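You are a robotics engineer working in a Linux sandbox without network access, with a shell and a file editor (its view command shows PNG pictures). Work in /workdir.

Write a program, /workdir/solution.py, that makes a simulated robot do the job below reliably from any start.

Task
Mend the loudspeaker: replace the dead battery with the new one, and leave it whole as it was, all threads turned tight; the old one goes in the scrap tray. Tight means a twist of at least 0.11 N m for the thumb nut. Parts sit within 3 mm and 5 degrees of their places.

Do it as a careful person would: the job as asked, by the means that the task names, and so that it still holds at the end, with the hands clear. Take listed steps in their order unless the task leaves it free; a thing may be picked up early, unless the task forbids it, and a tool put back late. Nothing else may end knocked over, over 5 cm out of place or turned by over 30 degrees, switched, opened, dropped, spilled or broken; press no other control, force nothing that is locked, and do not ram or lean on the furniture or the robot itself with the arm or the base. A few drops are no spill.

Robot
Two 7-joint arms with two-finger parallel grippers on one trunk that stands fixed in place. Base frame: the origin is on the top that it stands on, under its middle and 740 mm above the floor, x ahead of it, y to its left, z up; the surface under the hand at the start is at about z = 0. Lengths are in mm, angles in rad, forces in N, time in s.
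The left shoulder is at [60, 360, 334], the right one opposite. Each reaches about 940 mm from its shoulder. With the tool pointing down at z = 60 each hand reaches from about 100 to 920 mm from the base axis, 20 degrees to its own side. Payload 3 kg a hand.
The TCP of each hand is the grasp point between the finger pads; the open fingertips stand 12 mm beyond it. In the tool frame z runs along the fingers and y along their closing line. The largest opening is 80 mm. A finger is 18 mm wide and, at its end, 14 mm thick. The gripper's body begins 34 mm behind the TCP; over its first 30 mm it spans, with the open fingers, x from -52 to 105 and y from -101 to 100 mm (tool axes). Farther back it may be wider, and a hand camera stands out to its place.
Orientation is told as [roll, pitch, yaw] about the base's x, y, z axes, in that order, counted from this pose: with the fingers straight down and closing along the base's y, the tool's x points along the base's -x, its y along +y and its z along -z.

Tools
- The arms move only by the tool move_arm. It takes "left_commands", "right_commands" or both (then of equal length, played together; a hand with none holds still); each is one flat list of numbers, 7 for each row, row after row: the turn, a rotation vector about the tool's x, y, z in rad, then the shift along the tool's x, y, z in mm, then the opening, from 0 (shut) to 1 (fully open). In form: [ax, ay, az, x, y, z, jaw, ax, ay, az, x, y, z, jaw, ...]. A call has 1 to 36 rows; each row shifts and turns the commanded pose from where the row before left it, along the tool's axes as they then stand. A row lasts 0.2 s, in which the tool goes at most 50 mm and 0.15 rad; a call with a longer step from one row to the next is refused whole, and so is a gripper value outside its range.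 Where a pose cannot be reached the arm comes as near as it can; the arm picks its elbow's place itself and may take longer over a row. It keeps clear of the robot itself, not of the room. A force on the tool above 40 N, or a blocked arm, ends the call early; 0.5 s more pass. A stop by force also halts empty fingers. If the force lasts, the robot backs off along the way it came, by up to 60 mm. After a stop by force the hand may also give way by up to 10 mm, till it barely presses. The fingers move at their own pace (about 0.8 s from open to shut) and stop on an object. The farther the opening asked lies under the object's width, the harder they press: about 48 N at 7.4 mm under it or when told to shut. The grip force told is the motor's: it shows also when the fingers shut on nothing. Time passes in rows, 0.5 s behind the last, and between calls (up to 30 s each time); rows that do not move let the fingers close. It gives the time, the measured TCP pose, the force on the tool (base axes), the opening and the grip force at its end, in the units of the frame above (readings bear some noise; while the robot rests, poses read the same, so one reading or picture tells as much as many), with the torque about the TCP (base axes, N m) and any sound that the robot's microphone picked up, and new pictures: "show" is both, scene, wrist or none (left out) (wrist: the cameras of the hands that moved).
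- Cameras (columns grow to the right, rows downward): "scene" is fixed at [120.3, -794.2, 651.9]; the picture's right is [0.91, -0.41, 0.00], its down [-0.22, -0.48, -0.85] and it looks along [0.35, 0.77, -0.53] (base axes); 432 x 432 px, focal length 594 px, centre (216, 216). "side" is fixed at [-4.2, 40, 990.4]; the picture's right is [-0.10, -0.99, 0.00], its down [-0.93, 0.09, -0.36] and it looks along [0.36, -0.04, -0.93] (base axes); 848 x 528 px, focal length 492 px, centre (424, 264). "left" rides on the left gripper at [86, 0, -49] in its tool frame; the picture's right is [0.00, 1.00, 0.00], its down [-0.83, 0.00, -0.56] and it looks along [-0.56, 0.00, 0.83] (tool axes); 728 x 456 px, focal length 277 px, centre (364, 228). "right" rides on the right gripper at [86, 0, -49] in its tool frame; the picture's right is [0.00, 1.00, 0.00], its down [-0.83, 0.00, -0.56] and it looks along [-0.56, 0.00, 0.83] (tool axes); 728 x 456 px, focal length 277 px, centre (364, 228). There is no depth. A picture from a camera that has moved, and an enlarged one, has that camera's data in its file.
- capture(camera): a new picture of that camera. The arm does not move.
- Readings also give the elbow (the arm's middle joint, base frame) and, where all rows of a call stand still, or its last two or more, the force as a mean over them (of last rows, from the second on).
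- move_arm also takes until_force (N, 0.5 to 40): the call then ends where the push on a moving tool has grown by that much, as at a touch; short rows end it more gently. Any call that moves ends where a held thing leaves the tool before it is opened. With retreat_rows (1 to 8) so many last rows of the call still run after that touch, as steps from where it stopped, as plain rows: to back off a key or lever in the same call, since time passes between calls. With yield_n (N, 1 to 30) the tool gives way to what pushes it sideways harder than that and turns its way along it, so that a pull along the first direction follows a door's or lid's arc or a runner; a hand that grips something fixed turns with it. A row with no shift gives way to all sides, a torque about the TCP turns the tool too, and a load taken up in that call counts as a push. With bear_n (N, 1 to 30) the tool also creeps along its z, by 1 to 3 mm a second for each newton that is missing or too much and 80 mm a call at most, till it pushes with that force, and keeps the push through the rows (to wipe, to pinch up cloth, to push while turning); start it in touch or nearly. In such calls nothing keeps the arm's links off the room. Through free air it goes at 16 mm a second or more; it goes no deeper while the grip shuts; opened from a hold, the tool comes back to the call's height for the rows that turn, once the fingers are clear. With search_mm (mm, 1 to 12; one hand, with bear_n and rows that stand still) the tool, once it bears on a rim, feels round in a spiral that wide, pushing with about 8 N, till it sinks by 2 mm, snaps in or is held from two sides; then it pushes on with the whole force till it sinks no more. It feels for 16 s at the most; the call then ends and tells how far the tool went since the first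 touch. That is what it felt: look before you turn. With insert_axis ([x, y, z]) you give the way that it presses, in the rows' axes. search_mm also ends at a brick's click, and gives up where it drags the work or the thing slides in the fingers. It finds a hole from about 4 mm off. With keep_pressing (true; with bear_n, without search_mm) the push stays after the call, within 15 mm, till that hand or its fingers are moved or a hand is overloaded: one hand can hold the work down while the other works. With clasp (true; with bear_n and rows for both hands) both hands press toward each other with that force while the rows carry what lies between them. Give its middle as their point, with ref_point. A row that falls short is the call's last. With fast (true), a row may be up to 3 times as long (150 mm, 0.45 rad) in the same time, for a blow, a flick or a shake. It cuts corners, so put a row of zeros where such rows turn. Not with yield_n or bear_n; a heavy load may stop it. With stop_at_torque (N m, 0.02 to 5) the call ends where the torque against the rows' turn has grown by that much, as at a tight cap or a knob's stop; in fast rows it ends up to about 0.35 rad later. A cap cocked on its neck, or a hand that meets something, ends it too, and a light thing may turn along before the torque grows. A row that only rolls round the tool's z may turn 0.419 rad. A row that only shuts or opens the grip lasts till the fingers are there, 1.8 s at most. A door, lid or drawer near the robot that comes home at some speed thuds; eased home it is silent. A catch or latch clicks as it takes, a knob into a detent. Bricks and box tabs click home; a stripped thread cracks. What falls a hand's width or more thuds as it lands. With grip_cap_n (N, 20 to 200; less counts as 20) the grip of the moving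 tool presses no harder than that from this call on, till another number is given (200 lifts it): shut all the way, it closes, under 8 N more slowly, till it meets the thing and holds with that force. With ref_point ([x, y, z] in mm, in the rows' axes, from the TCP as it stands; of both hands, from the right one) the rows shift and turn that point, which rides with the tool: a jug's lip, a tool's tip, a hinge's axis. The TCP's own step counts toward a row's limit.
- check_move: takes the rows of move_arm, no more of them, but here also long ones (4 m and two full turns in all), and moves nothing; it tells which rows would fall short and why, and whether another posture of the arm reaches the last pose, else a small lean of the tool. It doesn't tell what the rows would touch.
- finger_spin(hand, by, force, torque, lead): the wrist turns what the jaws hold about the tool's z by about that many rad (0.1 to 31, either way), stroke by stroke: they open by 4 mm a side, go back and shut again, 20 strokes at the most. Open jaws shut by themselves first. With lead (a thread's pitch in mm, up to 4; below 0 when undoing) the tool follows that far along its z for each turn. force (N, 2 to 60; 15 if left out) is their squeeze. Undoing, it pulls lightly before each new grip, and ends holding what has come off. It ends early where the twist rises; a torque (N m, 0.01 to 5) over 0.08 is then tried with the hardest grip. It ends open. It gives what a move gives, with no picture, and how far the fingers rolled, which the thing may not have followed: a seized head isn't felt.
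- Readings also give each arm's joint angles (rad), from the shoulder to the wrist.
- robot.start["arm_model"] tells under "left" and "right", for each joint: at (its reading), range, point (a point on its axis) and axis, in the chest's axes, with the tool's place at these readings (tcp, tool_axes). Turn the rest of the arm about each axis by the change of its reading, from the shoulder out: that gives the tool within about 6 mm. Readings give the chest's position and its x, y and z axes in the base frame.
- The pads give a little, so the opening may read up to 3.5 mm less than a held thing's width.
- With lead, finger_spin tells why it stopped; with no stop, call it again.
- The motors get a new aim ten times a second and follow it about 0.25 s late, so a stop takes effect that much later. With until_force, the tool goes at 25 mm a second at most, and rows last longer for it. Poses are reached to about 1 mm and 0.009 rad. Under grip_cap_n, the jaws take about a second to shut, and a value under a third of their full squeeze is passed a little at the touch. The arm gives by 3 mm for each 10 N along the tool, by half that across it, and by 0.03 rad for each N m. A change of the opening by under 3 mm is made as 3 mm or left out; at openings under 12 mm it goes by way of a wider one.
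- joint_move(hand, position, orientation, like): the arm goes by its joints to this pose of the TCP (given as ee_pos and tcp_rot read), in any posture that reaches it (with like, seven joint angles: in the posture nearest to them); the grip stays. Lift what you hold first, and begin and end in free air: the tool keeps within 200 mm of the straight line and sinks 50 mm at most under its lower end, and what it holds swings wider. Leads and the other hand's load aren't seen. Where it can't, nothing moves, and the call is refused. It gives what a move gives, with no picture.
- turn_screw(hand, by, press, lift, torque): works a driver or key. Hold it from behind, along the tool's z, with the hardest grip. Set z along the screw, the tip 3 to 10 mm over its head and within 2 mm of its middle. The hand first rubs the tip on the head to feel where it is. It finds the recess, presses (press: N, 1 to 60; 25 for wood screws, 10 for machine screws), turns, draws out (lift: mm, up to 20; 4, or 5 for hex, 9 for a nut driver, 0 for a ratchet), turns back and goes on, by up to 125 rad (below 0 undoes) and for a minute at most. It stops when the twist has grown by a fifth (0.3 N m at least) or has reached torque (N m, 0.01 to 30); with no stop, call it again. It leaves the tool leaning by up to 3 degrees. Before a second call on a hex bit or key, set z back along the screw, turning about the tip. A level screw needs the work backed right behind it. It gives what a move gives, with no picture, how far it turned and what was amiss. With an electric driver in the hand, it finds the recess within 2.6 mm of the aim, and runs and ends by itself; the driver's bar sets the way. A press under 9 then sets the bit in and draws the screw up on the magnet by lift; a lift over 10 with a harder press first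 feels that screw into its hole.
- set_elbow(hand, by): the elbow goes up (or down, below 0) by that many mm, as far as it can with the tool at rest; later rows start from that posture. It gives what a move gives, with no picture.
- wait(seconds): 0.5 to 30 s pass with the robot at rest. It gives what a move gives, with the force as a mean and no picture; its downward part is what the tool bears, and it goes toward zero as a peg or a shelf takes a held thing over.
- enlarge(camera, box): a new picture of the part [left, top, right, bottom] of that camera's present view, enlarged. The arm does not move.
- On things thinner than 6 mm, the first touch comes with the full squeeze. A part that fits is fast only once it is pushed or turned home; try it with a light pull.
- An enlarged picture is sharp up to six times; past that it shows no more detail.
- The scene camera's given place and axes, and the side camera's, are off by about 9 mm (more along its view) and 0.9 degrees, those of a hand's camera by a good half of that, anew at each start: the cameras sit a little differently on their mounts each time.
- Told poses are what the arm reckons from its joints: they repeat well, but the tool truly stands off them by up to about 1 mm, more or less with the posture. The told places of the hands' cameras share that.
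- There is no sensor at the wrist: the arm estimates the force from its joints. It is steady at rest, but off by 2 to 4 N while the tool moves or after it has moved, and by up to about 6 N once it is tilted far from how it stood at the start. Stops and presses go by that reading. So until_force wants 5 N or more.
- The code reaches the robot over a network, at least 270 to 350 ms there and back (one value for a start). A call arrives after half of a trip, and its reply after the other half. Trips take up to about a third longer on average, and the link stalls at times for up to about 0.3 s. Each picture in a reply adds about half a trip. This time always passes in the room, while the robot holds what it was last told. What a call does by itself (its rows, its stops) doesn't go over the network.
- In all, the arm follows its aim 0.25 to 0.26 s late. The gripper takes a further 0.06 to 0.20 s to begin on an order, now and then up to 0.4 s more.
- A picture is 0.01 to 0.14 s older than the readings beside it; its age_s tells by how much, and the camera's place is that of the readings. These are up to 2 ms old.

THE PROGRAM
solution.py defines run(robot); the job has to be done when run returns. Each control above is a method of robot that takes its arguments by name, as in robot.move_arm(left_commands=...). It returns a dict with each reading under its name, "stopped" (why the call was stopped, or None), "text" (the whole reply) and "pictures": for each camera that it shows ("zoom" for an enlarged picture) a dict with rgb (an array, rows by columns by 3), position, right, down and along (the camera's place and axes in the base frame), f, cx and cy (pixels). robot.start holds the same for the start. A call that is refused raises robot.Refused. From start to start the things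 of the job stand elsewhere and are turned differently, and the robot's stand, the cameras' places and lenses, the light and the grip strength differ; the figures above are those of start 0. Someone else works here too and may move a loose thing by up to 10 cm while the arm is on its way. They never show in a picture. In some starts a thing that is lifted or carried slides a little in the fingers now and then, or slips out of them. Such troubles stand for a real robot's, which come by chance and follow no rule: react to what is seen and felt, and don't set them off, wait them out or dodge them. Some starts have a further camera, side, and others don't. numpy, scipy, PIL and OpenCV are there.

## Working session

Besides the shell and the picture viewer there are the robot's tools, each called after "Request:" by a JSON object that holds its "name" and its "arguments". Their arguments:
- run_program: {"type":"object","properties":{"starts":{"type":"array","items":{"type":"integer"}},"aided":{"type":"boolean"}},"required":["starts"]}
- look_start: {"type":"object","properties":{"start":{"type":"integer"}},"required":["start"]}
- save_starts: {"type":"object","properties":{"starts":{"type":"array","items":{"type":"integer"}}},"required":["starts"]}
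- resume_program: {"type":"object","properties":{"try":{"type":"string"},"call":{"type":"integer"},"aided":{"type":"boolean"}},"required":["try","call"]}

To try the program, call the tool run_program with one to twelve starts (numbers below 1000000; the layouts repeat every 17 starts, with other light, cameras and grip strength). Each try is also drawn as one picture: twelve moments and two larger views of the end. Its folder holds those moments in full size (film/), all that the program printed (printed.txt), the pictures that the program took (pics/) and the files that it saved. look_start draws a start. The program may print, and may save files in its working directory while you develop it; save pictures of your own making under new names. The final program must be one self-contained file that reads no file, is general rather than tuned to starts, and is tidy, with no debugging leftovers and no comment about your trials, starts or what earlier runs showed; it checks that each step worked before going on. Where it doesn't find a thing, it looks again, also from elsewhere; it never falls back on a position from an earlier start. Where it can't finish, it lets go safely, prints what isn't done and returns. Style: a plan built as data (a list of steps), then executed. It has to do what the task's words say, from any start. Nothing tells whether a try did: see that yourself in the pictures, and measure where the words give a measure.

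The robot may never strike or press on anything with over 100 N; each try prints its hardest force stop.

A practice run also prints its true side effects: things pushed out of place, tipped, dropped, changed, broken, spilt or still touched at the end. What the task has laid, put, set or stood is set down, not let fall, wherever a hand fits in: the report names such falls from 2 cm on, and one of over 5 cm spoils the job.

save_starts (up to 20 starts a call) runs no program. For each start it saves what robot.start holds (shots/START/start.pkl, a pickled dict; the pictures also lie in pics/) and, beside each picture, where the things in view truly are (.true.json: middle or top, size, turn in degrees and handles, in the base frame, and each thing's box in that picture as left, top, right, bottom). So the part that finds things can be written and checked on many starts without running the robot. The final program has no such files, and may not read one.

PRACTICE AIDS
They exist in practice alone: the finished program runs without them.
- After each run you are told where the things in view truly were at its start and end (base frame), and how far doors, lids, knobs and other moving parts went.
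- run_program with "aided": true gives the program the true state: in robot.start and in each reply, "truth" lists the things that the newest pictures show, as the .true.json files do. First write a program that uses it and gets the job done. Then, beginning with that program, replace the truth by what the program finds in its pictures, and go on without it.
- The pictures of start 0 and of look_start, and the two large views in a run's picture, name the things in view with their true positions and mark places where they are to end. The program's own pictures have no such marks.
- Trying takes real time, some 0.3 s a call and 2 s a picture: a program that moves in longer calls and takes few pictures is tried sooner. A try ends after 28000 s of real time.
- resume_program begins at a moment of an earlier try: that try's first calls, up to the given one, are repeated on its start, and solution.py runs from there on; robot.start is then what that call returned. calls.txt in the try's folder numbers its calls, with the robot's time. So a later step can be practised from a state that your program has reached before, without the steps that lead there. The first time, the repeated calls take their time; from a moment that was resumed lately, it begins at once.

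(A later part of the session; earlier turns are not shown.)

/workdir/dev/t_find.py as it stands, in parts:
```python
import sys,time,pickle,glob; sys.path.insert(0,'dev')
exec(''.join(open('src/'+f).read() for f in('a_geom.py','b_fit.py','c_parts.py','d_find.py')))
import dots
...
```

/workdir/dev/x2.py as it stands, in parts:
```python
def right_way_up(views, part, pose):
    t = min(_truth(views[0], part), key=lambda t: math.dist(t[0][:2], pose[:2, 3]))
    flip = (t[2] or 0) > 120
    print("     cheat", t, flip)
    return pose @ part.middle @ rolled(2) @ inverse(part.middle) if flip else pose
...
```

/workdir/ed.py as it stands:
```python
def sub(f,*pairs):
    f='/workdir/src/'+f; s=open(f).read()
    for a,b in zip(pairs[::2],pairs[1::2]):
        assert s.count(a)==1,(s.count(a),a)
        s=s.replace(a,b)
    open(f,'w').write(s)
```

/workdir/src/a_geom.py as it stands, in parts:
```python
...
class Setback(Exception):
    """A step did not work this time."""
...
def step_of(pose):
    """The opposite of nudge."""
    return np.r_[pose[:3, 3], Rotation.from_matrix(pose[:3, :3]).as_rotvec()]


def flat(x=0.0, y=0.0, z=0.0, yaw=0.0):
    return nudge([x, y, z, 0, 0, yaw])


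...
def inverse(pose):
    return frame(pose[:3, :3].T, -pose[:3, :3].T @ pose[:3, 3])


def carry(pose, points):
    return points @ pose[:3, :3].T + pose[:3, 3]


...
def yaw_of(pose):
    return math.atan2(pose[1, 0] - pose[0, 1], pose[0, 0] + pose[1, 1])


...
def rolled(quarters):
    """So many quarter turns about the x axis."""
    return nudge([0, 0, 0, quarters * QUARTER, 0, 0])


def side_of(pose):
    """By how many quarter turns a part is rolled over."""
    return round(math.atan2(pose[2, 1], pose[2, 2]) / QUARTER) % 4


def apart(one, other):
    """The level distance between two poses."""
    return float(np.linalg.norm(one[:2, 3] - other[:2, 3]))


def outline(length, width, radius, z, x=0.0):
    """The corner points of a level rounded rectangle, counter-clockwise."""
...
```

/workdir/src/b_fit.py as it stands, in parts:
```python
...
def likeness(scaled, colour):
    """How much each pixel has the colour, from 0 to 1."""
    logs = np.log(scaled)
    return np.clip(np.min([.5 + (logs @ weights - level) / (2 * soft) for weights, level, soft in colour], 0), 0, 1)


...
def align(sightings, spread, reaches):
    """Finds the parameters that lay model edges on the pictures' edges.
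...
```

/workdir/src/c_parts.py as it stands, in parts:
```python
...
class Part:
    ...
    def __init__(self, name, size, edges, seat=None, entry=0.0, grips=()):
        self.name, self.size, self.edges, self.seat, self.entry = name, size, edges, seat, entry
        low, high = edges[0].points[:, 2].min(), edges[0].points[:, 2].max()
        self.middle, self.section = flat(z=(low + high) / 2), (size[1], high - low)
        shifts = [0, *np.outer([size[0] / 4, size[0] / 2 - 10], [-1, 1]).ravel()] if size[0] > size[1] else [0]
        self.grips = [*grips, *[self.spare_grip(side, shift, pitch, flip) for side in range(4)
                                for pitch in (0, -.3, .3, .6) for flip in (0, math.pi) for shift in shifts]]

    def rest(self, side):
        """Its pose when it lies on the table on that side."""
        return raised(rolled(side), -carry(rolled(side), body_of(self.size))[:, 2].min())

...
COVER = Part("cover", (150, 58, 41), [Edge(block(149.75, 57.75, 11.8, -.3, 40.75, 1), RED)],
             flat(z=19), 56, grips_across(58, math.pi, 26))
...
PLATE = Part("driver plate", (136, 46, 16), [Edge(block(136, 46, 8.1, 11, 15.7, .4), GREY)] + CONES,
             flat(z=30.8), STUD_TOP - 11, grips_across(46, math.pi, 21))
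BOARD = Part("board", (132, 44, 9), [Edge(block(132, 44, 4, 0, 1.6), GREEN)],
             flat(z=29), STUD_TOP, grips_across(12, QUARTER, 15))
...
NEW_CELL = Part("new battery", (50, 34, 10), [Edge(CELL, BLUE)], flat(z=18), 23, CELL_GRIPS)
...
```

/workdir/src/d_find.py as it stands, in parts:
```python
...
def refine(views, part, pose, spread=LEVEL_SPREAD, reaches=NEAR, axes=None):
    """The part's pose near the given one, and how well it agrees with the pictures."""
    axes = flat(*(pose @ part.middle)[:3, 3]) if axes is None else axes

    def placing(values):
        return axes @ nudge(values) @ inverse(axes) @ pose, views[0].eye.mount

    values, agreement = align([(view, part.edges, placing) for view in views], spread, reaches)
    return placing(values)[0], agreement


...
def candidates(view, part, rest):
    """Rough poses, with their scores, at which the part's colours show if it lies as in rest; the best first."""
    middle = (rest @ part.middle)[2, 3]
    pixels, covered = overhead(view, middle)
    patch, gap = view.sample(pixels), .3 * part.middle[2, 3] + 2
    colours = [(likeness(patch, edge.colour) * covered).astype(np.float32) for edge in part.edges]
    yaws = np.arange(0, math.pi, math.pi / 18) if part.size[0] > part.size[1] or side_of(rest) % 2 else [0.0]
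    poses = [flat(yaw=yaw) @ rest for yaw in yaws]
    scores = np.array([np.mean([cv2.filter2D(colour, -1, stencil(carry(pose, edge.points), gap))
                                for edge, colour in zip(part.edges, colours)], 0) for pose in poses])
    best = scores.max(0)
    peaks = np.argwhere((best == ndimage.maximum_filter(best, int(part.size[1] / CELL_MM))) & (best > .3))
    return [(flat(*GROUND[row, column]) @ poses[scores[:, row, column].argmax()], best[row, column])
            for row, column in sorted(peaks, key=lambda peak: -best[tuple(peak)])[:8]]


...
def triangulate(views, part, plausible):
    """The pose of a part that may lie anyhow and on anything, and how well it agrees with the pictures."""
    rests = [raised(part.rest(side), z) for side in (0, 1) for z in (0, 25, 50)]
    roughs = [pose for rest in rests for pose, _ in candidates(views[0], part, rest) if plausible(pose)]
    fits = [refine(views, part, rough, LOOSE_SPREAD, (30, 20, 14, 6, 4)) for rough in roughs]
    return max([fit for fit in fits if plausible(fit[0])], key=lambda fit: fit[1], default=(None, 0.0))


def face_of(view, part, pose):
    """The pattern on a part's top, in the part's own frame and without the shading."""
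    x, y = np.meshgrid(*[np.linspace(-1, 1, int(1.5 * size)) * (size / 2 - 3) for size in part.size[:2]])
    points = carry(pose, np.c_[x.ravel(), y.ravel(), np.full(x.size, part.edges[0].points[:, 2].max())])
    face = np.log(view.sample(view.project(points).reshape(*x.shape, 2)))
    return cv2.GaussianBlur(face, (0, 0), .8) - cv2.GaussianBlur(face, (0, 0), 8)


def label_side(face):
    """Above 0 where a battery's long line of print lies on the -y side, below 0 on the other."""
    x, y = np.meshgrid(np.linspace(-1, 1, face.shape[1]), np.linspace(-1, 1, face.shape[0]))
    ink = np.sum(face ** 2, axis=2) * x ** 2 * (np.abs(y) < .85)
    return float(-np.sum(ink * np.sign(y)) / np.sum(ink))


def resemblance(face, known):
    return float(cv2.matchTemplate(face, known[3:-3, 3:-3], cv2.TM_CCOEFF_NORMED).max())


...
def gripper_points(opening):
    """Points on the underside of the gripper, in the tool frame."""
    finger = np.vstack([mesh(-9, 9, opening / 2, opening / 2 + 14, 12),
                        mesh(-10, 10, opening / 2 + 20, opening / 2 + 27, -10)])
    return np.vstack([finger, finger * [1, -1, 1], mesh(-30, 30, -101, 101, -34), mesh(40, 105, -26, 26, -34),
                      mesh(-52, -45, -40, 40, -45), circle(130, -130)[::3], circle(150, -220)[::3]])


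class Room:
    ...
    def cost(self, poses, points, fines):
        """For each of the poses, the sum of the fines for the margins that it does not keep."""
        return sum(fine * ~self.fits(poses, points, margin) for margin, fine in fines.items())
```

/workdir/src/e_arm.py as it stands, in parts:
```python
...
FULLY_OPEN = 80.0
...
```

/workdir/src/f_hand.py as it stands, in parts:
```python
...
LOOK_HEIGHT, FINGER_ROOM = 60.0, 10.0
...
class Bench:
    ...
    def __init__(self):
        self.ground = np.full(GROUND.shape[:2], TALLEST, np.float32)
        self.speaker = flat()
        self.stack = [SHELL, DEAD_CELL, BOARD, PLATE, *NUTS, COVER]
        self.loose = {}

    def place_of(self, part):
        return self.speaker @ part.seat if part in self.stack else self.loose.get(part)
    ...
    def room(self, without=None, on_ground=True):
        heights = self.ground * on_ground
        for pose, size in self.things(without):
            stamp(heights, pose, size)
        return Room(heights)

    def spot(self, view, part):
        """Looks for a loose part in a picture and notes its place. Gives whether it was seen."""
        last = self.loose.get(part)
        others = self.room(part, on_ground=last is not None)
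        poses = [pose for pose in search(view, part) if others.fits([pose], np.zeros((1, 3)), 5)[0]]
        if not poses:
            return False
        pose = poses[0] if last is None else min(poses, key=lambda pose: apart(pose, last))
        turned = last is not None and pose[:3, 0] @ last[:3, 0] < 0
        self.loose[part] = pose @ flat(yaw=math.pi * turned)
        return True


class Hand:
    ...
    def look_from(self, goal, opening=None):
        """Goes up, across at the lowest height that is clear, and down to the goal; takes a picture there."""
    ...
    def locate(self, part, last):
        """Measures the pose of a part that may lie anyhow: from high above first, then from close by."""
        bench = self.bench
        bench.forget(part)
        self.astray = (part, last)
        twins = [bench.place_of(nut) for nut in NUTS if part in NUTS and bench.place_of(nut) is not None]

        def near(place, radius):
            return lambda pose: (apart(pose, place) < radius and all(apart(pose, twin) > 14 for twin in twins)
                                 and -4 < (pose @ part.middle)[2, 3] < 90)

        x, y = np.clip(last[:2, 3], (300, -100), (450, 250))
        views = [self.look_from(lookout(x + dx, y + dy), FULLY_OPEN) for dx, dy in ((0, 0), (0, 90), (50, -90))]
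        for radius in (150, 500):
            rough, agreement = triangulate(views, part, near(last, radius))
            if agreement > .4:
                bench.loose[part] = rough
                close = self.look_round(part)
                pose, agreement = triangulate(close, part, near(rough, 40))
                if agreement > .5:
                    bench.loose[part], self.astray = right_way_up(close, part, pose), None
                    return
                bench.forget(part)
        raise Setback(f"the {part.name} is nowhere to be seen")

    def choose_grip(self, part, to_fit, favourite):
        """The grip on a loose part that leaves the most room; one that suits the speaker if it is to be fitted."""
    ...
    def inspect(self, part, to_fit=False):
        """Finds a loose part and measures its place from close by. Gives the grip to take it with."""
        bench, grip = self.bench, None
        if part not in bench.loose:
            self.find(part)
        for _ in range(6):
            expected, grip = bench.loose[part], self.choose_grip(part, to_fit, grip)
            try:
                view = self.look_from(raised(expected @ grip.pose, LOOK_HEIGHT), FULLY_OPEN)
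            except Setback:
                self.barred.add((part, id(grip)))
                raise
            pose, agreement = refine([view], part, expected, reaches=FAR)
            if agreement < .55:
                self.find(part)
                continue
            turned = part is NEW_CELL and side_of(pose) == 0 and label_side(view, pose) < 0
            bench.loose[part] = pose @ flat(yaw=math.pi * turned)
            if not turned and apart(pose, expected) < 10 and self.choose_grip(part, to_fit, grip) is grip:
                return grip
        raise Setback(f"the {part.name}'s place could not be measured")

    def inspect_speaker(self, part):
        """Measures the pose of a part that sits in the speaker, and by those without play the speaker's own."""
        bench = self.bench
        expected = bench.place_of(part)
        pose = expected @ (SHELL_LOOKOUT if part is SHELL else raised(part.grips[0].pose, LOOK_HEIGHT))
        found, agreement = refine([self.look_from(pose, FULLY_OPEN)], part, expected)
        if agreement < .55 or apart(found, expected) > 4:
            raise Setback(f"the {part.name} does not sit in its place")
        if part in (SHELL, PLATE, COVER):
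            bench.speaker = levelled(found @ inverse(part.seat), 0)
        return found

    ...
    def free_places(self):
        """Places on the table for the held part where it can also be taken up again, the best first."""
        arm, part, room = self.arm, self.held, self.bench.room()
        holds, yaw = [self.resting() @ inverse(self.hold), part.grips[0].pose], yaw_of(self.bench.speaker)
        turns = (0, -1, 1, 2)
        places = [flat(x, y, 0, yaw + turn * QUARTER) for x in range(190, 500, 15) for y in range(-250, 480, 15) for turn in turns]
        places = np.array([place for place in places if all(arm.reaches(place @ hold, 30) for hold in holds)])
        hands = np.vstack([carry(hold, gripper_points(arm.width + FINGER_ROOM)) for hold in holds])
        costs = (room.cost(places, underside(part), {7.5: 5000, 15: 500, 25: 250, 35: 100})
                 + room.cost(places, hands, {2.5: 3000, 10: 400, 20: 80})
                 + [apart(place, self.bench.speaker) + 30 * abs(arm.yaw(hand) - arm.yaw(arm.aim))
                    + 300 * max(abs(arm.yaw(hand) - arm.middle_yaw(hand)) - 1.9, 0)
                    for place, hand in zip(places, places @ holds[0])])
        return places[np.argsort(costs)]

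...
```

```bash
cd /workdir && cat src/g_job.py src/z_debug.py; cat dev/lib.py dev/x2.py dev/t_face.py
```

```text
# ---------------------------------------------------------------- the steps

STROKE, NUT_OPENING = 4.6, 27.0
ATTEMPTS = 5


def fold_away(hand, _):
    """Lifts both hands clear of the bench and parks the left one."""
    for arm in (hand.helper, hand.arm):
        top = flat(-30, 0, max(380 - arm.aim[2, 3], 0)) @ arm.aim
        arm.go(arm.line(arm.aim, top) + (arm.line(top, PARKED) if arm is hand.helper else []), FULLY_OPEN)


def find_speaker(hand):
    """Gives a picture that shows the closed speaker, and its cover's pose."""
    for pose in (lookout(300, -20, z=380), lookout(300, 150, z=380), lookout(330, 80, 0, 380), lookout(300, -200, z=380)):
        view = hand.look_from(pose)
        hand.eye.learn_table(view)
        for cover in search(view, COVER, COVER.seat[2, 3]):
            return view, cover @ flat(yaw=math.pi * (wrap(yaw_of(cover)) > 0))
    raise Setback("the speaker is nowhere to be seen")


def map_bench(hand, _):
    """Finds the speaker, calibrates the camera on it, and maps what stands round it."""
    arm, bench = hand.arm, hand.bench
    overview, cover = find_speaker(hand)
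    poses = [cover @ hand_pose(x, 0, 116, yaw) for x, yaw in ((0, math.pi), (0, -QUARTER), (0, QUARTER), (70, QUARTER))]
    close_views = [hand.look_from(poses[0])] + [hand.look(arm.line(arm.aim, pose)) for pose in poses[1:]]
    cover = hand.eye.calibrate(close_views + [overview], cover)
    if cover is None:
        raise Setback("the pictures of the speaker do not agree")
    bench.speaker = levelled(cover, 0)
    x, y = cover[:2, 3]
    views = [hand.look_from(lookout(x, y - 40, 0, 380)), hand.look_from(hand_pose(x + 200, y - 100, 380, math.pi)), overview]
    for part in (TRAY, NEW_CELL):
        any(bench.spot(view, part) for view in views)
    bench.ground = carve(views, bench.things())


def take_out(hand, part):
    """Grips a part that sits in the speaker."""
    hand.grasp(part, hand.inspect_speaker(part), part.grips[0])


def unclip(hand):
    """Pulls the cover off while its side pressure holds the shell against the jig's rim."""
    arm, sideways = hand.arm, hand.bench.speaker[:3, 1]
    start = arm.aim
    for lean in (8, 11, 14):
        leaning = flat(*lean * sideways) @ start
        hand.move(arm.line(arm.aim, leaning, 2))
        for lift in range(2, 12):
            hand.move([raised(leaning, lift)])
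            if arm.heard("pop"):
                hand.move(arm.line(arm.aim, raised(start, lift)))
                return
            if arm.tool[2, 3] > start[2, 3] + 4:
                break
        hand.move(arm.line(arm.aim, start, 3))
    hand.let_go()
    hand.bench.stack.append(COVER)
    raise Setback("the cover did not come off")


def nut_grip(hand, nut, height, angle):
    """The hand's pose at the start of a stroke by that angle."""
    stud = hand.bench.speaker @ nut.seat
    return hand_pose(*stud[:2, 3], height + nut.grips[0].pose[2, 3], hand.arm.middle_yaw(stud) - angle / 2)


def stroke(hand, nut, height, angle, pace=.41, **options):
    """Takes a new grip on a nut with its underside at that height and turns it by the angle (above 0: off).

    Gives how far it turned, and whether it met resistance."""
    arm, grip = hand.arm, nut_grip(hand, nut, height, angle)
    hand.move([*arm.roll(arm.aim, arm.yaw(grip) - arm.yaw(arm.aim)), grip], NUT_OPENING)
    arm.settle()
    rise = np.clip(height + angle * THREAD_LEAD, nut.seat[2, 3], NUT_ON_STUD) - height
    resisted = hand.feel(arm.roll(grip, angle, rise, pace), 0, **options)
    if abs(arm.width - 16.7) > 3:
        hand.move([arm.aim], NUT_OPENING)
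        raise Setback(f"the fingers missed the {nut.name}")
    return abs(arm.yaw(arm.tool) - arm.yaw(grip)), resisted


def plate_height(view, bench, nut):
    plate = refine([view], PLATE, bench.place_of(PLATE), (2, 2, 3, .02, .04, .02))[0]
    return (plate @ flat(nut.seat[0, 3], 0, PLATE.size[2]))[2, 3]


def unscrew(hand, nut):
    """Turns a nut till it lifts off without the speaker."""
    arm, bench = hand.arm, hand.bench
    hand.inspect_speaker(PLATE)
    stud, turned = bench.place_of(nut), 0.0
    grip = nut_grip(hand, nut, stud[2, 3], STROKE)
    hand.look_from(raised(grip, 30), NUT_OPENING)
    hand.move(arm.line(arm.aim, grip, 5), until_force=12)
    while turned < 2 * THREAD_TURN:
        turned += stroke(hand, nut, min(stud[2, 3] + turned * THREAD_LEAD, NUT_ON_STUD), STROKE)[0]
        if turned > THREAD_TURN + 2:
            before, after = hand.look(), hand.look([raised(arm.aim, 3.5)])
            if plate_height(after, bench, nut) - plate_height(before, bench, nut) < 1.5:
                resting = refine([before], nut, levelled(stud, NUT_ON_STUD))[0]
                return hand.take_up(after, nut, after.tool @ inverse(before.tool) @ resting)
            hand.move([raised(arm.aim, -3.5)])
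    raise Setback(f"the {nut.name} did not come off")


def remove(hand, part):
    """Takes a part off the speaker and lays it on the table."""
    if part not in hand.bench.stack:
        hand.inspect(part)
        return
    if part in NUTS:
        unscrew(hand, part)
    else:
        take_out(hand, part)
    if part is COVER:
        unclip(hand)
    hand.lay_aside()


def scrap(hand, part):
    """Lays a part in the scrap tray."""
    arm, bench = hand.arm, hand.bench
    if TRAY not in bench.loose:
        hand.find(TRAY)
    if part in bench.stack:
        take_out(hand, part)
    else:
        grip = hand.inspect(part)
        hand.grasp(part, bench.loose[part], grip)
    target = hand.place_in_tray()
    view = hand.look_from(raised(target, 70) @ inverse(hand.hold))
    tray, agreement = refine([view], TRAY, bench.loose[TRAY], reaches=(30, 14, 8))
    if agreement < .4 or apart(tray, bench.loose[TRAY]) > 8:
        del bench.loose[TRAY]
        raise Setback("the scrap tray has been moved")
    if hand.lower(target, 30) > 6:
        raise Setback(f"the {part.name} did not reach the tray's floor")
    bench.loose[part] = levelled(hand.let_go(), TRAY_FLOOR)
    view = hand.look(arm.line(arm.aim, raised(arm.aim, 90)))
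    (tray, tray_agreement), (left, agreement) = refine([view], TRAY, tray, reaches=(30, 14, 8)), refine([view], part, bench.loose[part])
    if min(agreement, tray_agreement) < .4 or apart(left, tray) > 35:
        raise Setback(f"the {part.name} does not lie in the tray")
    del bench.loose[part]


def bring(hand, part):
    """Measures the speaker's place, then fetches the part that comes next."""
    hand.inspect_speaker(PLATE if PLATE in hand.bench.stack else SHELL)
    hand.fetch(part)


def insert(hand, part, target, tolerance=1.5):
    """Lowers the held part into the speaker, feeling round for the way in if it stands on an edge."""
    gap = hand.lower(target, max(part.entry - target[2, 3], 0) + 10)
    if gap > tolerance:
        hand.feel([hand.arm.aim] * 2, bear_n=8, search_mm=4)
        hand.feel(hand.arm.line(hand.arm.aim, raised(hand.arm.aim, -hand.height_above(target) - 4), 2), until_force=8)
        if hand.height_above(target) > tolerance:
            raise Setback(f"the {part.name} did not go into its place")


def fit(hand, part):
    """Lays a part in its place in the speaker."""
    if part not in hand.bench.stack:
        bring(hand, part)
        insert(hand, part, hand.bench.speaker @ part.seat)
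        hand.let_go()
        hand.bench.stack.append(part)
    hand.inspect_speaker(part)


def tighten(hand, nut):
    """Runs a nut down its stud, then turns it slowly till it has resisted twice. Gives whether it did."""
    turned, resisted_before = 0.0, False
    for _ in range(20):
        height = max(NUT_ON_STUD - turned * THREAD_LEAD, nut.seat[2, 3])
        if turned < THREAD_TURN - 2.5:
            turned += stroke(hand, nut, height, -min(STROKE, THREAD_TURN - 1.5 - turned), stop_at_torque=.3)[0]
            continue
        angle, resisted = stroke(hand, nut, height, -2.6, pace=.075, stop_at_torque=.25)
        turned += angle
        if resisted and resisted_before and angle < .4:
            return True
        resisted_before = resisted
    return False


def screw_on(hand, nut):
    """Sets a nut on its stud and turns it tight."""
    arm, bench = hand.arm, hand.bench
    if nut in bench.stack:
        unscrew(hand, nut)
        hand.lay_aside()
    bring(hand, nut)
    grip = nut_grip(hand, nut, NUT_ON_STUD, -STROKE)
    insert(hand, nut, flat(*grip[:2, 3], NUT_ON_STUD, yaw_of(grip @ hand.hold)), 1.2)
    hand.let_go()
    bench.stack.append(nut)
    tight = tighten(hand, nut)
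    hand.move([arm.aim, *arm.line(arm.aim, raised(arm.aim, 30), 15)], NUT_OPENING)
    if not tight:
        raise Setback(f"the {nut.name} does not get tight")


def push_home(hand):
    """Pushes straight down, harder step by step, till there is a snap. Gives whether it came."""
    arm = hand.arm
    for depth in (6, *[1.5] * 12):
        x, y, push = arm.reply["right_wrist_force"]
        if push > 34:
            break
        hand.feel([flat(.1 * x, .1 * y, -depth) @ arm.aim] * 2)
        if arm.heard("snap"):
            return True
    return False


def clip_on(hand, cover):
    """Sets the cover on the shell and pushes it home."""
    bench = hand.bench
    if cover not in bench.stack:
        bring(hand, cover)
        insert(hand, cover, bench.speaker @ cover.seat, 2.5)
        if not (hand.arm.heard("snap") or push_home(hand)):
            raise Setback("the cover did not snap in")
        hand.let_go()
        bench.stack.append(cover)
    hand.inspect_speaker(cover)


def stand_back(hand, _):
    hand.survey()


Step = namedtuple("Step", "aim action part")
PLAN = [
    Step("lift the hands clear", fold_away, None),
    Step("find the speaker and map the bench", map_bench, None),
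    Step("take off the cover", remove, COVER),
    *[Step(f"unscrew the {nut.name}", remove, nut) for nut in NUTS],
    Step("take out the driver plate", remove, PLATE),
    Step("take out the board", remove, BOARD),
    Step("put the dead battery in the scrap tray", scrap, DEAD_CELL),
    Step("put in the new battery", fit, NEW_CELL),
    Step("put back the board", fit, BOARD),
    Step("put back the driver plate", fit, PLATE),
    *[Step(f"screw the {nut.name} tight", screw_on, nut) for nut in NUTS],
    Step("clip the cover on", clip_on, COVER),
    Step("stand back", stand_back, None),
]


def carry_out(step, hand, refused):
    """Tries a step till it has worked, each time with an empty hand. Gives whether it did."""
    for _ in range(ATTEMPTS):
        try:
            if hand.held:
                hand.lay_aside()
            if step.part:
                hand.survey()
            if hand.astray:
                hand.recover()
            step.action(hand, step.part)
            return True
        except (Setback, refused) as trouble:
            print(f"While trying to {step.aim}: {trouble}.")
    return False


def run(robot):
    hand = Hand(robot)
    for number, step in enumerate(PLAN):
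        if not carry_out(step, hand, robot.Refused):
            print("Not done: " + "; ".join(rest.aim for rest in PLAN[number:]) + ".")
            return
    print("The loudspeaker is mended.")


# ================================================================ development only
import sys, pickle, time, traceback
_run = run
_LOG = dict(views=[], fits=[], moves=[])
def _p(pose): return "(%.1f %.1f %.1f | %.1f t%.1f)" % (*pose[:3, 3], math.degrees(yaw_of(pose)), math.degrees(tilt_of(pose)))
def _caller(n=2):
    return ">".join(f.name for f in traceback.extract_stack()[:-n] if f.name not in ("run", "_w", "<module>", "<listcomp>", "move", "feel", "follow", "carry_out", "main") and f.filename == _caller.__code__.co_filename)
def _hook(owner, name, after):
    old = getattr(owner, name) if owner else globals()[name]
    def _w(*a, **k):
        r = old(*a, **k); after(r, *a, **k); return r
    setattr(owner, name, _w) if owner else globals().__setitem__(name, _w)
_N = [0]
def _read(r, arm, reply):
    if reply is arm.robot.start: return
    _N[0] += 1; s = arm.side
    ex = [l.replace("the force on the tool changed by as much as was asked; the commanded pose now lies on the row's line, as far along as the tool got", "TOUCH").replace("the torque grew by the amount asked; the commanded pose is now the measured one", "TWIST").replace(" (right hand)", "")[:250] for l in reply["text"].split("\n") if not l.startswith(("left_", "right_", "left j", "right j", "time_s", "chest", "head ", "stops so", "picture"))]
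    d = (arm.tool - arm.aim)[:3, 3]
    _LOG["moves"].append((_N[0], _caller(), arm.aim, arm.tool, reply[s + "_joint angles"], reply["stopped"]))
    print("#%d t%.0f %s %s d%s F%s Tz%.2f w%.1f q%.1f" % (_N[0], reply["time_s"], _caller(), _p(arm.tool @ FINGERS_DOWN), d.round(1).tolist(), reply[s + "_wrist_force"], reply[s + "_ft_torque"][2], arm.width, reply[s + "_joint angles"][2]), *ex)
    if reply.get("truth"): _LOG["truth"] = reply["truth"]
def _view(r, view, picture, tool, eye):
    view.n = len(_LOG["views"])
    _LOG["views"].append(dict(call=_N[0], tag=_caller(), jpg=cv2.imencode(".png", picture["rgb"])[1], cam={k: picture[k] for k in picture if k != "rgb"}, tool=tool, truth=_LOG.pop("truth", None)))
    _LOG["eye"] = eye
def _refine(r, views, part, pose, *a, **k):
    c = _caller()
    if "search" in c or "triangulate" in c: return
    _LOG["fits"].append(dict(view=views[0].n, part=part.name, prior=pose, pose=r[0], agreement=r[1], tag=c))
    t = ""
    for o in _LOG["views"][views[0].n]["truth"] or []:
        if "centre" in o and o["name"].split()[-1] == part.name.split()[-1] and np.linalg.norm(np.array(o["centre"][:2]) - r[0][:2, 3]) < 25: t += " TRUE %s %s %s z%s" % (o["centre"][:2], o["yaw"], o.get("tilt"), o["foot_top_z"][0])
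    print("     fit v%d %s %s -> %s a%.2f%s" % (views[0].n, part.name, _p(pose), _p(r[0]), r[1], t))
_hook(Arm, "read", _read); _hook(View, "__init__", _view); _hook(None, "refine", _refine)
_hook(Bench, "spot", lambda r, b, v, p: print("     spot v%d %s %s" % (v.n, p.name, _p(b.loose[p]) if r else "NOT SEEN")))
_hook(Hand, "lower", lambda r, h, *a: print("     gap %.1f" % r))
_hook(Hand, "choose_grip", lambda r, h, p, *a: print("     grip", [g is r for g in p.grips].index(True), r.side, r.suits))
def _truth(view, part):
    return [(o["centre"], o["yaw"], o.get("tilt"), o["foot_top_z"]) for o in _LOG["views"][view.n]["truth"] or [] if "centre" in o and o["name"].split()[-1] == part.name.split()[-1] and (part.name[:4] not in ("dead", "new ") or o["name"] == part.name)]
_hook(None, "triangulate", lambda r, v, p, *a: print("     tri v%d %s %s a%.2f TRUE %s" % (v[0].n, p.name, None if r[0] is None else _p(r[0] @ p.middle), r[1], _truth(v[0], p))))
_carry = carry_out
def carry_out(step, hand, refused):
    print("==", step.aim); _LOG["hand"] = hand
    return _carry(step, hand, refused)
def run(robot):
    real = sys.stdout; sys.stdout = open("out.txt", "w", buffering=1); t0 = time.process_time()
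    try:
        _run(robot)
    except Exception:
        print("CRASH", traceback.format_exc())
    h = _LOG.pop("hand"); e = _LOG.pop("eye", None)
    pickle.dump(dict(_LOG, mount=h.eye.mount, table=h.eye.table_colour, ground=h.bench.ground.astype(np.int16)), open("log.pkl", "wb"))
    sys.stdout.flush(); sys.stdout = real
    L = open("out.txt").read().splitlines()
    print("\n".join([l[:160] for l in L if l.startswith(("While", "Not done", "The loud", "CRASH"))][:12]), "cpu %.0f" % (time.process_time() - t0))
import sys,time,pickle,glob,os; sys.path.insert(0,'dev')
exec(''.join(open('src/'+f).read() for f in sorted(os.listdir('src')) if f[0] in 'abcdefg'))
import dots
np.set_printoptions(suppress=True,linewidth=170,legacy='1.25')
NOM=frame(Rotation.from_rotvec([-0.468,-0.468,1.5196]).as_matrix(),[86.0,0,-48.3])
_c=open('dev/cal.py').read(); exec(_c[_c.index('def draw'):_c.index('def shapefit')])
_c=open('dev/shapes.py').read(); exec(_c[_c.index('def joint'):_c.rindex('if __name__')])
def crop(v,items,pad=15,W=560,reach=3):
    q=np.vstack([v.project(carry(p,e[0].points)) for e,p in items]); a=np.clip(q.min(0)-pad,0,v.size-2).astype(int); b=np.clip(q.max(0)+pad,a+2,v.size).astype(int)
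    return draw(v,items,reach=reach,box=(*a,*b),scale=max(1,min(6,int(W/max(b-a)))))
def survey_set(f):
    L=pickle.load(open(f,'rb')); eye=Eye(L[0]['cam'],dots.toolT(L[0]))
    mk=lambda e:View(dict(e['cam'],rgb=e['rgb']),dots.toolT(e),eye)
    v=mk(L[1]); eye.learn_table(v); V=[mk(e) for e in L]
    T={o['name']:flat(*o['centre'][:2],o['foot_top_z'][0],np.radians(o['yaw'])) for e in L for o in e['truth'] if 'centre' in o}
    cov=eye.calibrate(V[3:],T['grille cover'])
    return V,T,cov
SETS=sorted(glob.glob('runs/019*/log.pkl')+glob.glob('runs/02[01]*/log.pkl'))
PARTS={p.name:p for p in (COVER,*NUTS,PLATE,BOARD,DEAD_CELL,NEW_CELL,SHELL,TRAY)}
class Log:
    def __init__(s,run):
        s.dir=glob.glob('runs/'+run+'*')[0] if not os.path.isdir('runs/'+run) else 'runs/'+run
        s.L=pickle.load(open(s.dir+'/log.pkl','rb')); s.eye=Eye.__new__(Eye); s.eye.mount=s.L['mount']; s.eye.table_colour=s.L['table']; s.fits=s.L['fits']
    def view(s,n):
        e=s.L['views'][n]; v=View(dict(e['cam'],rgb=cv2.imdecode(e['jpg'],1)),e['tool'],s.eye); v.n=n; v.tag=e['tag']; v.truth=e['truth']; return v
    def fit(s,n,k=0): return [f for f in s.fits if f['view']==n][k]
    def crop(s,n,k=0,**kw):
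        f=s.fit(n,k); im=crop(s.view(n),[(PARTS[f['part']].edges,f['pose'])],**kw).copy(); cv2.putText(im,'%s v%d %.2f'%(s.dir[5:],n,f['agreement']),(3,16),0,.5,(0,0,255),1); return im
    def raw(s,n): return cv2.imdecode(s.L['views'][n]['jpg'],1)[...,::-1].copy()
def right_way_up(views, part, pose):
    t = min(_truth(views[0], part), key=lambda t: math.dist(t[0][:2], pose[:2, 3]))
    flip = (t[2] or 0) > 120
    print("     cheat", t, flip)
    return pose @ part.middle @ rolled(2) @ inverse(part.middle) if flip else pose
def _run(robot):
    hand = Hand(robot); _LOG["hand"] = hand; arm = hand.arm; bench = hand.bench
    def flip(part, side=2):
        print("== flip", part.name)
        grip = hand.inspect(part)
        grip = min([part.spare_grip(0, -part.size[0] / 4, 0, f) for f in (0, math.pi)], key=lambda g: abs(arm.yaw(bench.loose[part] @ g.pose) - QUARTER))
        if part is BOARD: grip = grip._replace(pose=raised(grip.pose, 3.1))
        hand.look_from(raised(bench.loose[part] @ grip.pose, LOOK_HEIGHT))
        hand.grasp(part, bench.loose[part], grip)
        sym = part.middle @ rolled(side) @ inverse(part.middle)
        hand.hold = hand.hold @ sym
        edges = part.edges; part.edges = edges[:1] if side == 2 else [Edge(carry(inverse(sym), edges[0].points), edges[0].colour)]
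        hand.bias = np.eye(4)
        w = hand.arm.width
        if side == 1: part.section = part.section[::-1]
        hand.turn_over()
        if side == 1: part.section = part.section[::-1]
        hand.hold = hand.hold @ inverse(sym); hand.bias = np.eye(4)
        try: hand.lay_aside()
        except Setback as e: print("While", e)
        part.edges = edges
        hand.astray = hand.astray or (part, bench.loose.get(part, arm.tool))
        print("== recover", part.name)
        for _ in range(2):
            try:
                hand.recover(); break
            except Setback as e: print("While", e)
    for step in PLAN[:7]: carry_out(step, hand, robot.Refused)
    for part, side in ((PLATE, 2), (BOARD, 2), (COVER, 2), (NEW_CELL, 2)):
        try:
            hand.survey()
            if part is NEW_CELL: hand.fetch(part); hand.lay_aside()
            flip(part, side)
        except Setback as e: print("While", e)
exec(open('dev/lib.py').read())
from collections import defaultdict
R=defaultdict(list); LS=[]
NAMES={'cover':'grille cover','driver plate':'driver plate','board':'amplifier board','new battery':'new battery'}
for d in sorted(glob.glob('runs/02[358]*')+glob.glob('runs/03*')):
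    L=Log(d[5:]); known={}
    for f in L.fits:
        if f['part'] in NAMES and f['tag'].split('>')[-1] in ('inspect','inspect_speaker') and f['agreement']>.55:
            part=PARTS[f['part']]; v=L.view(f['view']); t=[o for o in v.truth if o['name']==NAMES[f['part']] and 'centre' in o]
            if not t: continue
            up=(t[0].get('tilt') or 0)<60; p=f['pose']
            if p[2,2]<0: p=p@part.middle@rolled(2)@inverse(part.middle)
            if part not in known: 
                known[part]=face_of(v,part,p)
                if part is NEW_CELL: LS.append(round(label_side(known[part])*np.sign(math.cos(yaw_of(p)-math.radians(t[0]['yaw']))),2))
                continue
            fc=face_of(v,part,p); a,b=resemblance(fc,known[part]),resemblance(fc[::-1,::-1].copy(),known[part])
            R[part.name,up].append((round(max(a,b),2),round(min(a,b),2)))
    for n,e in enumerate(L.L['views']):
        if 'look_round' in e['tag'] or e['tag'].endswith('lay_aside>look'):
            for nm,tn in NAMES.items():
                t=[o for o in e['truth'] if o['name']==tn and 'centre' in o]; part=PARTS[nm]
                if t and part in known and math.dist(t[0]['centre'][:2],e['tool'][:2,3])<50:
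                    t=t[0]; v=L.view(n); tilt=t.get('tilt') or 0
                    if 3<tilt<170: continue
                    z=t['foot_top_z'][0]-(10.7 if part is PLATE and tilt>90 else 0); E=part.edges
                    if tilt>90: part.edges=E[:1]
                    p,ag=refine([v],part,flat(*t['centre'][:2],z,math.radians(t['yaw']))); part.edges=E
                    fc=face_of(v,part,p); a,b=resemblance(fc,known[part]),resemblance(fc[::-1,::-1].copy(),known[part])
                    R[part.name+' other',tilt<60].append((round(max(a,b),2),round(min(a,b),2)))
for k in sorted(R):
    a=np.array(R[k]); print(k,len(a),'best',np.percentile(a[:,0],[0,10,50,100]).round(2),'diff',np.percentile(a[:,0]-a[:,1],[0,10,50,100]).round(2))
print(LS)
```

```bash
cd /workdir && cat > /tmp/e1.py <<'EOF'
from ed import sub
sub('c_parts.py',
'''        self.middle, self.section = flat(z=(low + high) / 2), (size[1], high - low)
''','''        self.middle, self.section = flat(z=(low + high) / 2), (size[1], high - low)
        self.thin = high - low < size[1] / 5
''',
'''    def rest(self, side):
''','''    def edges_at(self, pose):
        """The edges that show from above: the first is its outline, the others lie on its top."""
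        return self.edges if pose[2, 2] > .5 else self.edges[:1]

    def look_alikes(self, pose):
        """The pose, and the three others that give the same outline."""
        return [pose @ self.middle @ flat(yaw=yaw) @ rolled(roll) @ inverse(self.middle)
                for roll in (0, 2) for yaw in (0, math.pi)]

    def rest(self, side):
''')
sub('d_find.py',
'align([(view, part.edges, placing) for view in views], spread, reaches)','align([(view, part.edges_at(pose), placing) for view in views], spread, reaches)',
'''    colours = [(likeness(patch, edge.colour) * covered).astype(np.float32) for edge in part.edges]
''','''    edges = part.edges_at(rest)
    colours = [(likeness(patch, edge.colour) * covered).astype(np.float32) for edge in edges]
''',
'for edge, colour in zip(part.edges, colours)], 0)','for edge, colour in zip(edges, colours)], 0)',
'for side in (0, 1) for z in (0, 25, 50)]','for side in (0, 2 if part.thin else 1) for z in (0, 25, 50)]',
'''def resemblance(face, known):
    return float(cv2.matchTemplate(face, known[3:-3, 3:-3], cv2.TM_CCOEFF_NORMED).max())
''','''def resemblance(views, part, pose, face):
    """How much the part's top looks like the known face; a middling value where no picture shows that top."""
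    rays = [(inverse(pose @ flat(z=part.size[2])) @ view.camera)[:3, 3] for view in views]
    return max([cv2.matchTemplate(face_of(view, part, pose), face[3:-3, 3:-3], cv2.TM_CCOEFF_NORMED).max()
                for view, ray in zip(views, rays) if ray[2] > .35 * np.linalg.norm(ray)], default=.35)
''')
sub('f_hand.py',
'''        self.loose = {}

''','''        self.loose, self.faces = {}, {}

''',
'''    def spot(self, view, part):
''','''    def orient(self, views, part, pose, likely):
        """Of the poses with the same outline, the one in which the part's top looks as it did at first."""
        def score(option):
            looks = resemblance(views, part, option, self.faces[part]) if part in self.faces else option[2, 2]
            return looks + .05 * (option[:3, 0] @ likely[:3, 0] + option[:3, 2] @ likely[:3, 2])

        return max(part.look_alikes(pose), key=score)

    def spot(self, view, part):
''',
'right_way_up(close, part, pose), None','bench.orient(close, part, pose, last), None',
'''            turned = part is NEW_CELL and side_of(pose) == 0 and label_side(view, pose) < 0
            bench.loose[part] = pose @ flat(yaw=math.pi * turned)
            if not turned and apart(pose, expected) < 10 and self.choose_grip(part, to_fit, grip) is grip:
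                return grip
''','''            if part is NEW_CELL and part not in bench.faces:
                bench.faces[part] = max([face_of(view, part, option) for option in part.look_alikes(pose)[:2]], key=label_side)
            bench.loose[part] = bench.orient([view], part, pose, pose)
            change = step_of(inverse(expected) @ bench.loose[part])
            if np.linalg.norm(change * [1, 1, 1, 20, 20, 20]) < 12 and self.choose_grip(part, to_fit, grip) is grip:
                return grip
''',
'''        found, agreement = refine([self.look_from(pose, FULLY_OPEN)], part, expected)
        if agreement < .55 or apart(found, expected) > 4:
            raise Setback(f"the {part.name} does not sit in its place")
''','''        view = self.look_from(pose, FULLY_OPEN)
        found, agreement = refine([view], part, expected)
        if agreement < .55 or apart(found, expected) > 3.5 or abs(yaw_of(inverse(expected) @ found)) > math.radians(5):
            raise Setback(f"the {part.name} does not sit in its place")
        if part in (BOARD, PLATE, COVER):
            bench.faces.setdefault(part, face_of(view, part, found))
''',
'''{7.5: 5000, 15: 500, 25: 250, 35: 100})
                 + room.cost(places, hands, {2.5: 3000, 10: 400, 20: 80})
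''','''{-5: 20000, 7.5: 5000, 15: 500, 25: 250, 35: 100})
                 + room.cost(places, hands[0], {-20: 10000, -10: 10000, 2.5: 5000, 10: 400, 20: 80})
                 + room.cost(places, hands[1], {-10: 1500, 2.5: 1500, 10: 200, 20: 40})
''',
'''        hands = np.vstack([carry(hold, gripper_points(arm.width + FINGER_ROOM)) for hold in holds])
''','''        hands = [carry(hold, gripper_points(arm.width + FINGER_ROOM)) for hold in holds]
''')
EOF
python /tmp/e1.py; ./build.sh; grep -n "meet the robot" runs/0[23]*/out.txt | cut -c1-330 | head -20
```

```text
1405 solution.py
runs/022_start0/out.txt:291:#189 t539 fit>bring>inspect_speaker>look_from>look (286.4 -51.6 237.4 | 56.6 t0.4) d[-96.8, -82.9, 124.4] F[1.3, -1.5, -2.2] Tz-0.06 w80.0 right hand out of reach, approached as far as the arm can: row 12 (row 12: the arm would meet the robot's body; short by 8.0 mm and 0.052 rad)
runs/022_start0/out.txt:302:#194 t553 fit>bring>inspect_speaker>look_from>look (285.6 -51.0 235.7 | 56.1 t0.3) d[-96.4, -80.2, 122.7] F[-0.3, -0.6, 0.6] Tz-0.05 w79.5 right hand out of reach, approached as far as the arm can: row 12 (row 12: the arm would meet the robot's body; short by 6.0 mm and 0.052 rad)
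runs/022_start0/out.txt:313:#199 t568 fit>bring>inspect_speaker>look_from>look (284.8 -52.1 237.1 | 56.8 t0.1) d[-97.1, -82.2, 124.1] F[-0.9, -2.6, 0.0] Tz-0.08 w80.0 right hand out of reach, approached as far as the arm can: row 12 (row 12: the arm would meet the robot's body; short by 7.0 mm and 0.052 rad)
runs/029_start37/out.txt:195:#116 t405 _run>flip>lay_aside>lower>look_from>look (250.0 313.8 108.7 | 90.0 t17.4) d[-0.1, -1.2, 39.4] F[-1.4, 0.6, -1.0] Tz0.03 w45.1 q0.5 right hand out of reach, approached as far as the arm can: row 4 (row 4: the arm would meet the robot's body; short by 17.0 mm and 0.0 rad)
runs/030_start37/out.txt:204:#118 t413 _run>flip>lay_aside>touch_down>lower>look_from>look (251.4 317.2 108.1 | 90.8 t17.2) d[1.0, 0.2, 38.7] F[-0.7, -1.1, -2.8] Tz0.01 w45.1 q0.4 right hand out of reach, approached as far as the arm can: row 4 (row 4: the arm would meet the robot's body; short by 15.0 mm and 0.0 rad)
runs/030_start37/out.txt:372:#202 t757 _run>flip>look_from>look (237.4 290.4 103.0 | 0.5 t0.2) d[0.1, 0.5, 29.5] F[0.3, 0.3, -0.5] Tz0.02 w79.7 q0.2 right hand out of reach, approached as far as the arm can: row 10 (row 10: the arm would meet the robot's body; short by 29.0 mm and 0.0 rad)
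```

```bash
cd /workdir && cat dev/ik.py dev/kin.py dev/lay.py; python dev/lay.py | head -40
```

```text
exec(open('dev/lib.py').read())
_s=pickle.load(open('shots/0/start.pkl','rb')); CH=np.array(_s['chest position'])
def FK(q,side='left'):
    AM=_s['arm_model'][side]; T=np.eye(4); pts=[]
    for a,p,ax,v in zip(AM['at'],AM['point'],AM['axis'],q):
        p=np.array(p); pts.append(carry(T,p[None])[0]+CH); R=Rotation.from_rotvec(np.array(ax)/np.linalg.norm(ax)*(v-a)).as_matrix(); T=T@frame(R,p-R@p)
    tool=flat(*CH)@T@frame(np.array(AM['tool_axes']).T,AM['tcp'])
    return tool,np.array(pts)
RG=np.array(_s['arm_model']['left']['range'])
def IK(pose,like,side='left'):
    def res(q):
        e=step_of(inverse(pose)@FK(q,side)[0]); return np.r_[e[:3],e[3:]*300,(q-like)*1]
    r=least_squares(res,np.clip(like,RG[:,0]+.01,RG[:,1]-.01),bounds=(RG[:,0],RG[:,1])); return r.x,np.abs(r.fun[:6]).max()
if __name__=='__main__':
    print(RG.T, _s['left_joint angles'])
    rng=np.random.default_rng(0)
    for C in ((300,-10,300),(300,60,300)):
        pose=frame(np.array([[0,0,1.],[-1,0,0],[0,-1,0]]).T,C); print(np.linalg.det(pose))
        S=[]
        for i in range(40):
            q,e=IK(pose,rng.uniform(RG[:,0],RG[:,1])*.6+RG.mean(1)*.4)
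            if e<.5: S.append((FK(q)[1][3][2],q))
        for z,q in sorted(S,key=lambda t:-t[0])[:14]: print(q.round(2),'elbow',FK(q)[1][3].round(),'wrist',FK(q)[1][4].round(),'margin',np.minimum(q-RG[:,0],RG[:,1]-q)[:6].min().round(2))
import pickle
_s=pickle.load(open('shots/0/start.pkl','rb')); AM=_s['arm_model']['right']; CH=np.array(_s['chest position'])
def fk(q):
    T=np.eye(4); pts=[]
    for a,p,ax,v in zip(AM['at'],AM['point'],AM['axis'],q):
        p=np.array(p); pts.append(carry(T,p[None])[0]+CH); R=Rotation.from_rotvec(np.array(ax)/np.linalg.norm(ax)*(v-a)).as_matrix(); T=T@frame(R,p-R@p)
    return pts
def swivel(q):
    p=fk(q); s,e,w=p[0],p[3],p[4]; u=(w-s)/np.linalg.norm(w-s); up=np.array([0,0,1.])-u*u[2]; up/=np.linalg.norm(up); d=e-s
    return math.atan2(d@np.cross(u,up),d@up),e,np.linalg.norm(w-s)
import json,glob,pickle
for i in range(17):
    T={}
    for f in glob.glob(f'shots/{i}/pics/*.true.json'):
        for o in json.load(open(f))['things']:
            if 'centre' in o:
                n=o['name']
                if n=='leaflet' and o['centre'][1]<-400: continue
                T[n]=o
    s=pickle.load(open(f'shots/{i}/start.pkl','rb'))
    print(i,*[f"{k}={T[n]['centre'][:2]},{T[n]['yaw']}" if n in T else k+'=?' for k,n in (('spk','grille cover'),('bat','new battery'),('tray','scrap tray'),('leaf','leaflet'))],'L',[round(x) for x in s['left_ee_pos']],'R',[round(x) for x in s['right_ee_pos']], s['right_tcp_rot'])
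0 spk=[318.0, 30.0],-90.0 bat=[201.0, -104.0],-62.0 tray=[366.0, -155.0],77.0 leaf=[586.0, -18.0],-95.0 L [620, 129, 350] R [568, -304, 280] [0.0, 0.0, 0.0]
1 spk=[268.0, 80.0],-90.0 bat=[153.0, 117.0],-145.0 tray=? leaf=[509.0, 50.0],-84.0 L [498, 255, 272] R [600, -110, 350] [0.0, 0.0, 0.0]
2 spk=[318.0, 80.0],-90.0 bat=[222.0, -42.0],-56.0 tray=[383.0, -162.0],-107.0 leaf=[613.0, 176.0],-96.0 L [585, 337, 269] R [552, -166, 333] [0.0, 0.0, 0.0]
3 spk=[318.0, 130.0],-90.0 bat=[352.0, -41.0],-27.0 tray=[374.0, -181.0],-77.0 leaf=[583.0, 198.0],-93.0 L [539, 359, 319] R [501, -166, 300] [0.002, 0.0, 0.002]
4 spk=[318.0, 130.0],-90.0 bat=[405.0, -39.0],-126.0 tray=[258.0, -100.0],-125.0 leaf=[576.0, 37.0],-83.0 L [538, 282, 266] R [600, -140, 274] [0.0, 0.0, 0.0]
5 spk=[318.0, 230.0],-90.0 bat=[151.0, 48.0],158.0 tray=[264.0, -37.0],-3.0 leaf=[561.0, 303.0],-95.0 L [436, 491, 351] R [616, 57, 254] [0.0, 0.0, 0.0]
6 spk=[268.0, 130.0],-90.0 bat=[353.0, 155.0],175.0 tray=[257.0, -97.0],76.0 leaf=[535.0, 140.0],-93.0 L [516, 430, 273] R [525, -39, 286] [0.0, -0.002, 0.002]
7 spk=[268.0, 80.0],-90.0 bat=[355.0, 6.0],64.0 tray=[324.0, -130.0],73.0 leaf=[514.0, 119.0],-93.0 L [589, 272, 336] R [553, -190, 264] [0.0, 0.0, 0.0]
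8 spk=[318.0, 30.0],-90.0 bat=[226.0, 200.0],66.0 tray=[381.0, -280.0],-87.0 leaf=[523.0, 60.0],-88.0 L [546, 272, 318] R [498, -210, 277] [0.0, 0.002, 0.0]
9 spk=[318.0, 130.0],-90.0 bat=[414.0, 163.0],44.0 tray=[429.0, -93.0],-12.0 leaf=[570.0, 249.0],-87.0 L [514, 321, 252] R [505, -122, 313] [0.0, 0.0, 0.002]
10 spk=[318.0, 230.0],-90.0 bat=[425.0, 267.0],-113.0 tray=[400.0, -23.0],10.0 leaf=[601.0, 309.0],-92.0 L [377, 556, 250] R [559, 36, 246] [0.0, 0.0, -0.002]
11 spk=[318.0, 130.0],-90.0 bat=[398.0, 24.0],-154.0 tray=? leaf=[571.0, 18.0],-86.0 L [511, 344, 317] R [654, -191, 274] [0.0, -0.002, 0.0]
12 spk=[318.0, 180.0],-90.0 bat=[181.0, 147.0],-159.0 tray=[273.0, -94.0],8.0 leaf=[512.0, 181.0],-98.0 L [429, 521, 351] R [485, -17, 335] [0.0, 0.0, 0.001]
13 spk=[318.0, 130.0],-90.0 bat=[270.0, -116.0],-110.0 tray=[431.0, -51.0],-106.0 leaf=[625.0, 15.0],-89.0 L [568, 358, 250] R [564, -171, 244] [0.0, 0.0, 0.0]
14 spk=[268.0, 80.0],-90.0 bat=[154.0, -5.0],170.0 tray=[327.0, -200.0],-59.0 leaf=[500.0, 153.0],-69.0 L [490, 181, 339] R [535, -255, 350] [0.0, 0.0, 0.0]
15 spk=[318.0, 130.0],-90.0 bat=[242.0, 40.0],-98.0 tray=[217.0, -89.0],-59.0 leaf=[536.0, 142.0],-80.0 L [505, 443, 249] R [532, -60, 247] [0.0, 0.0, 0.0]
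16 spk=[268.0, 230.0],-90.0 bat=[398.0, 226.0],51.0 tray=[275.0, -2.0],69.0 leaf=[549.0, 303.0],-88.0 L [436, 492, 270] R [576, 70, 324] [0.0, 0.0, 0.002]
```

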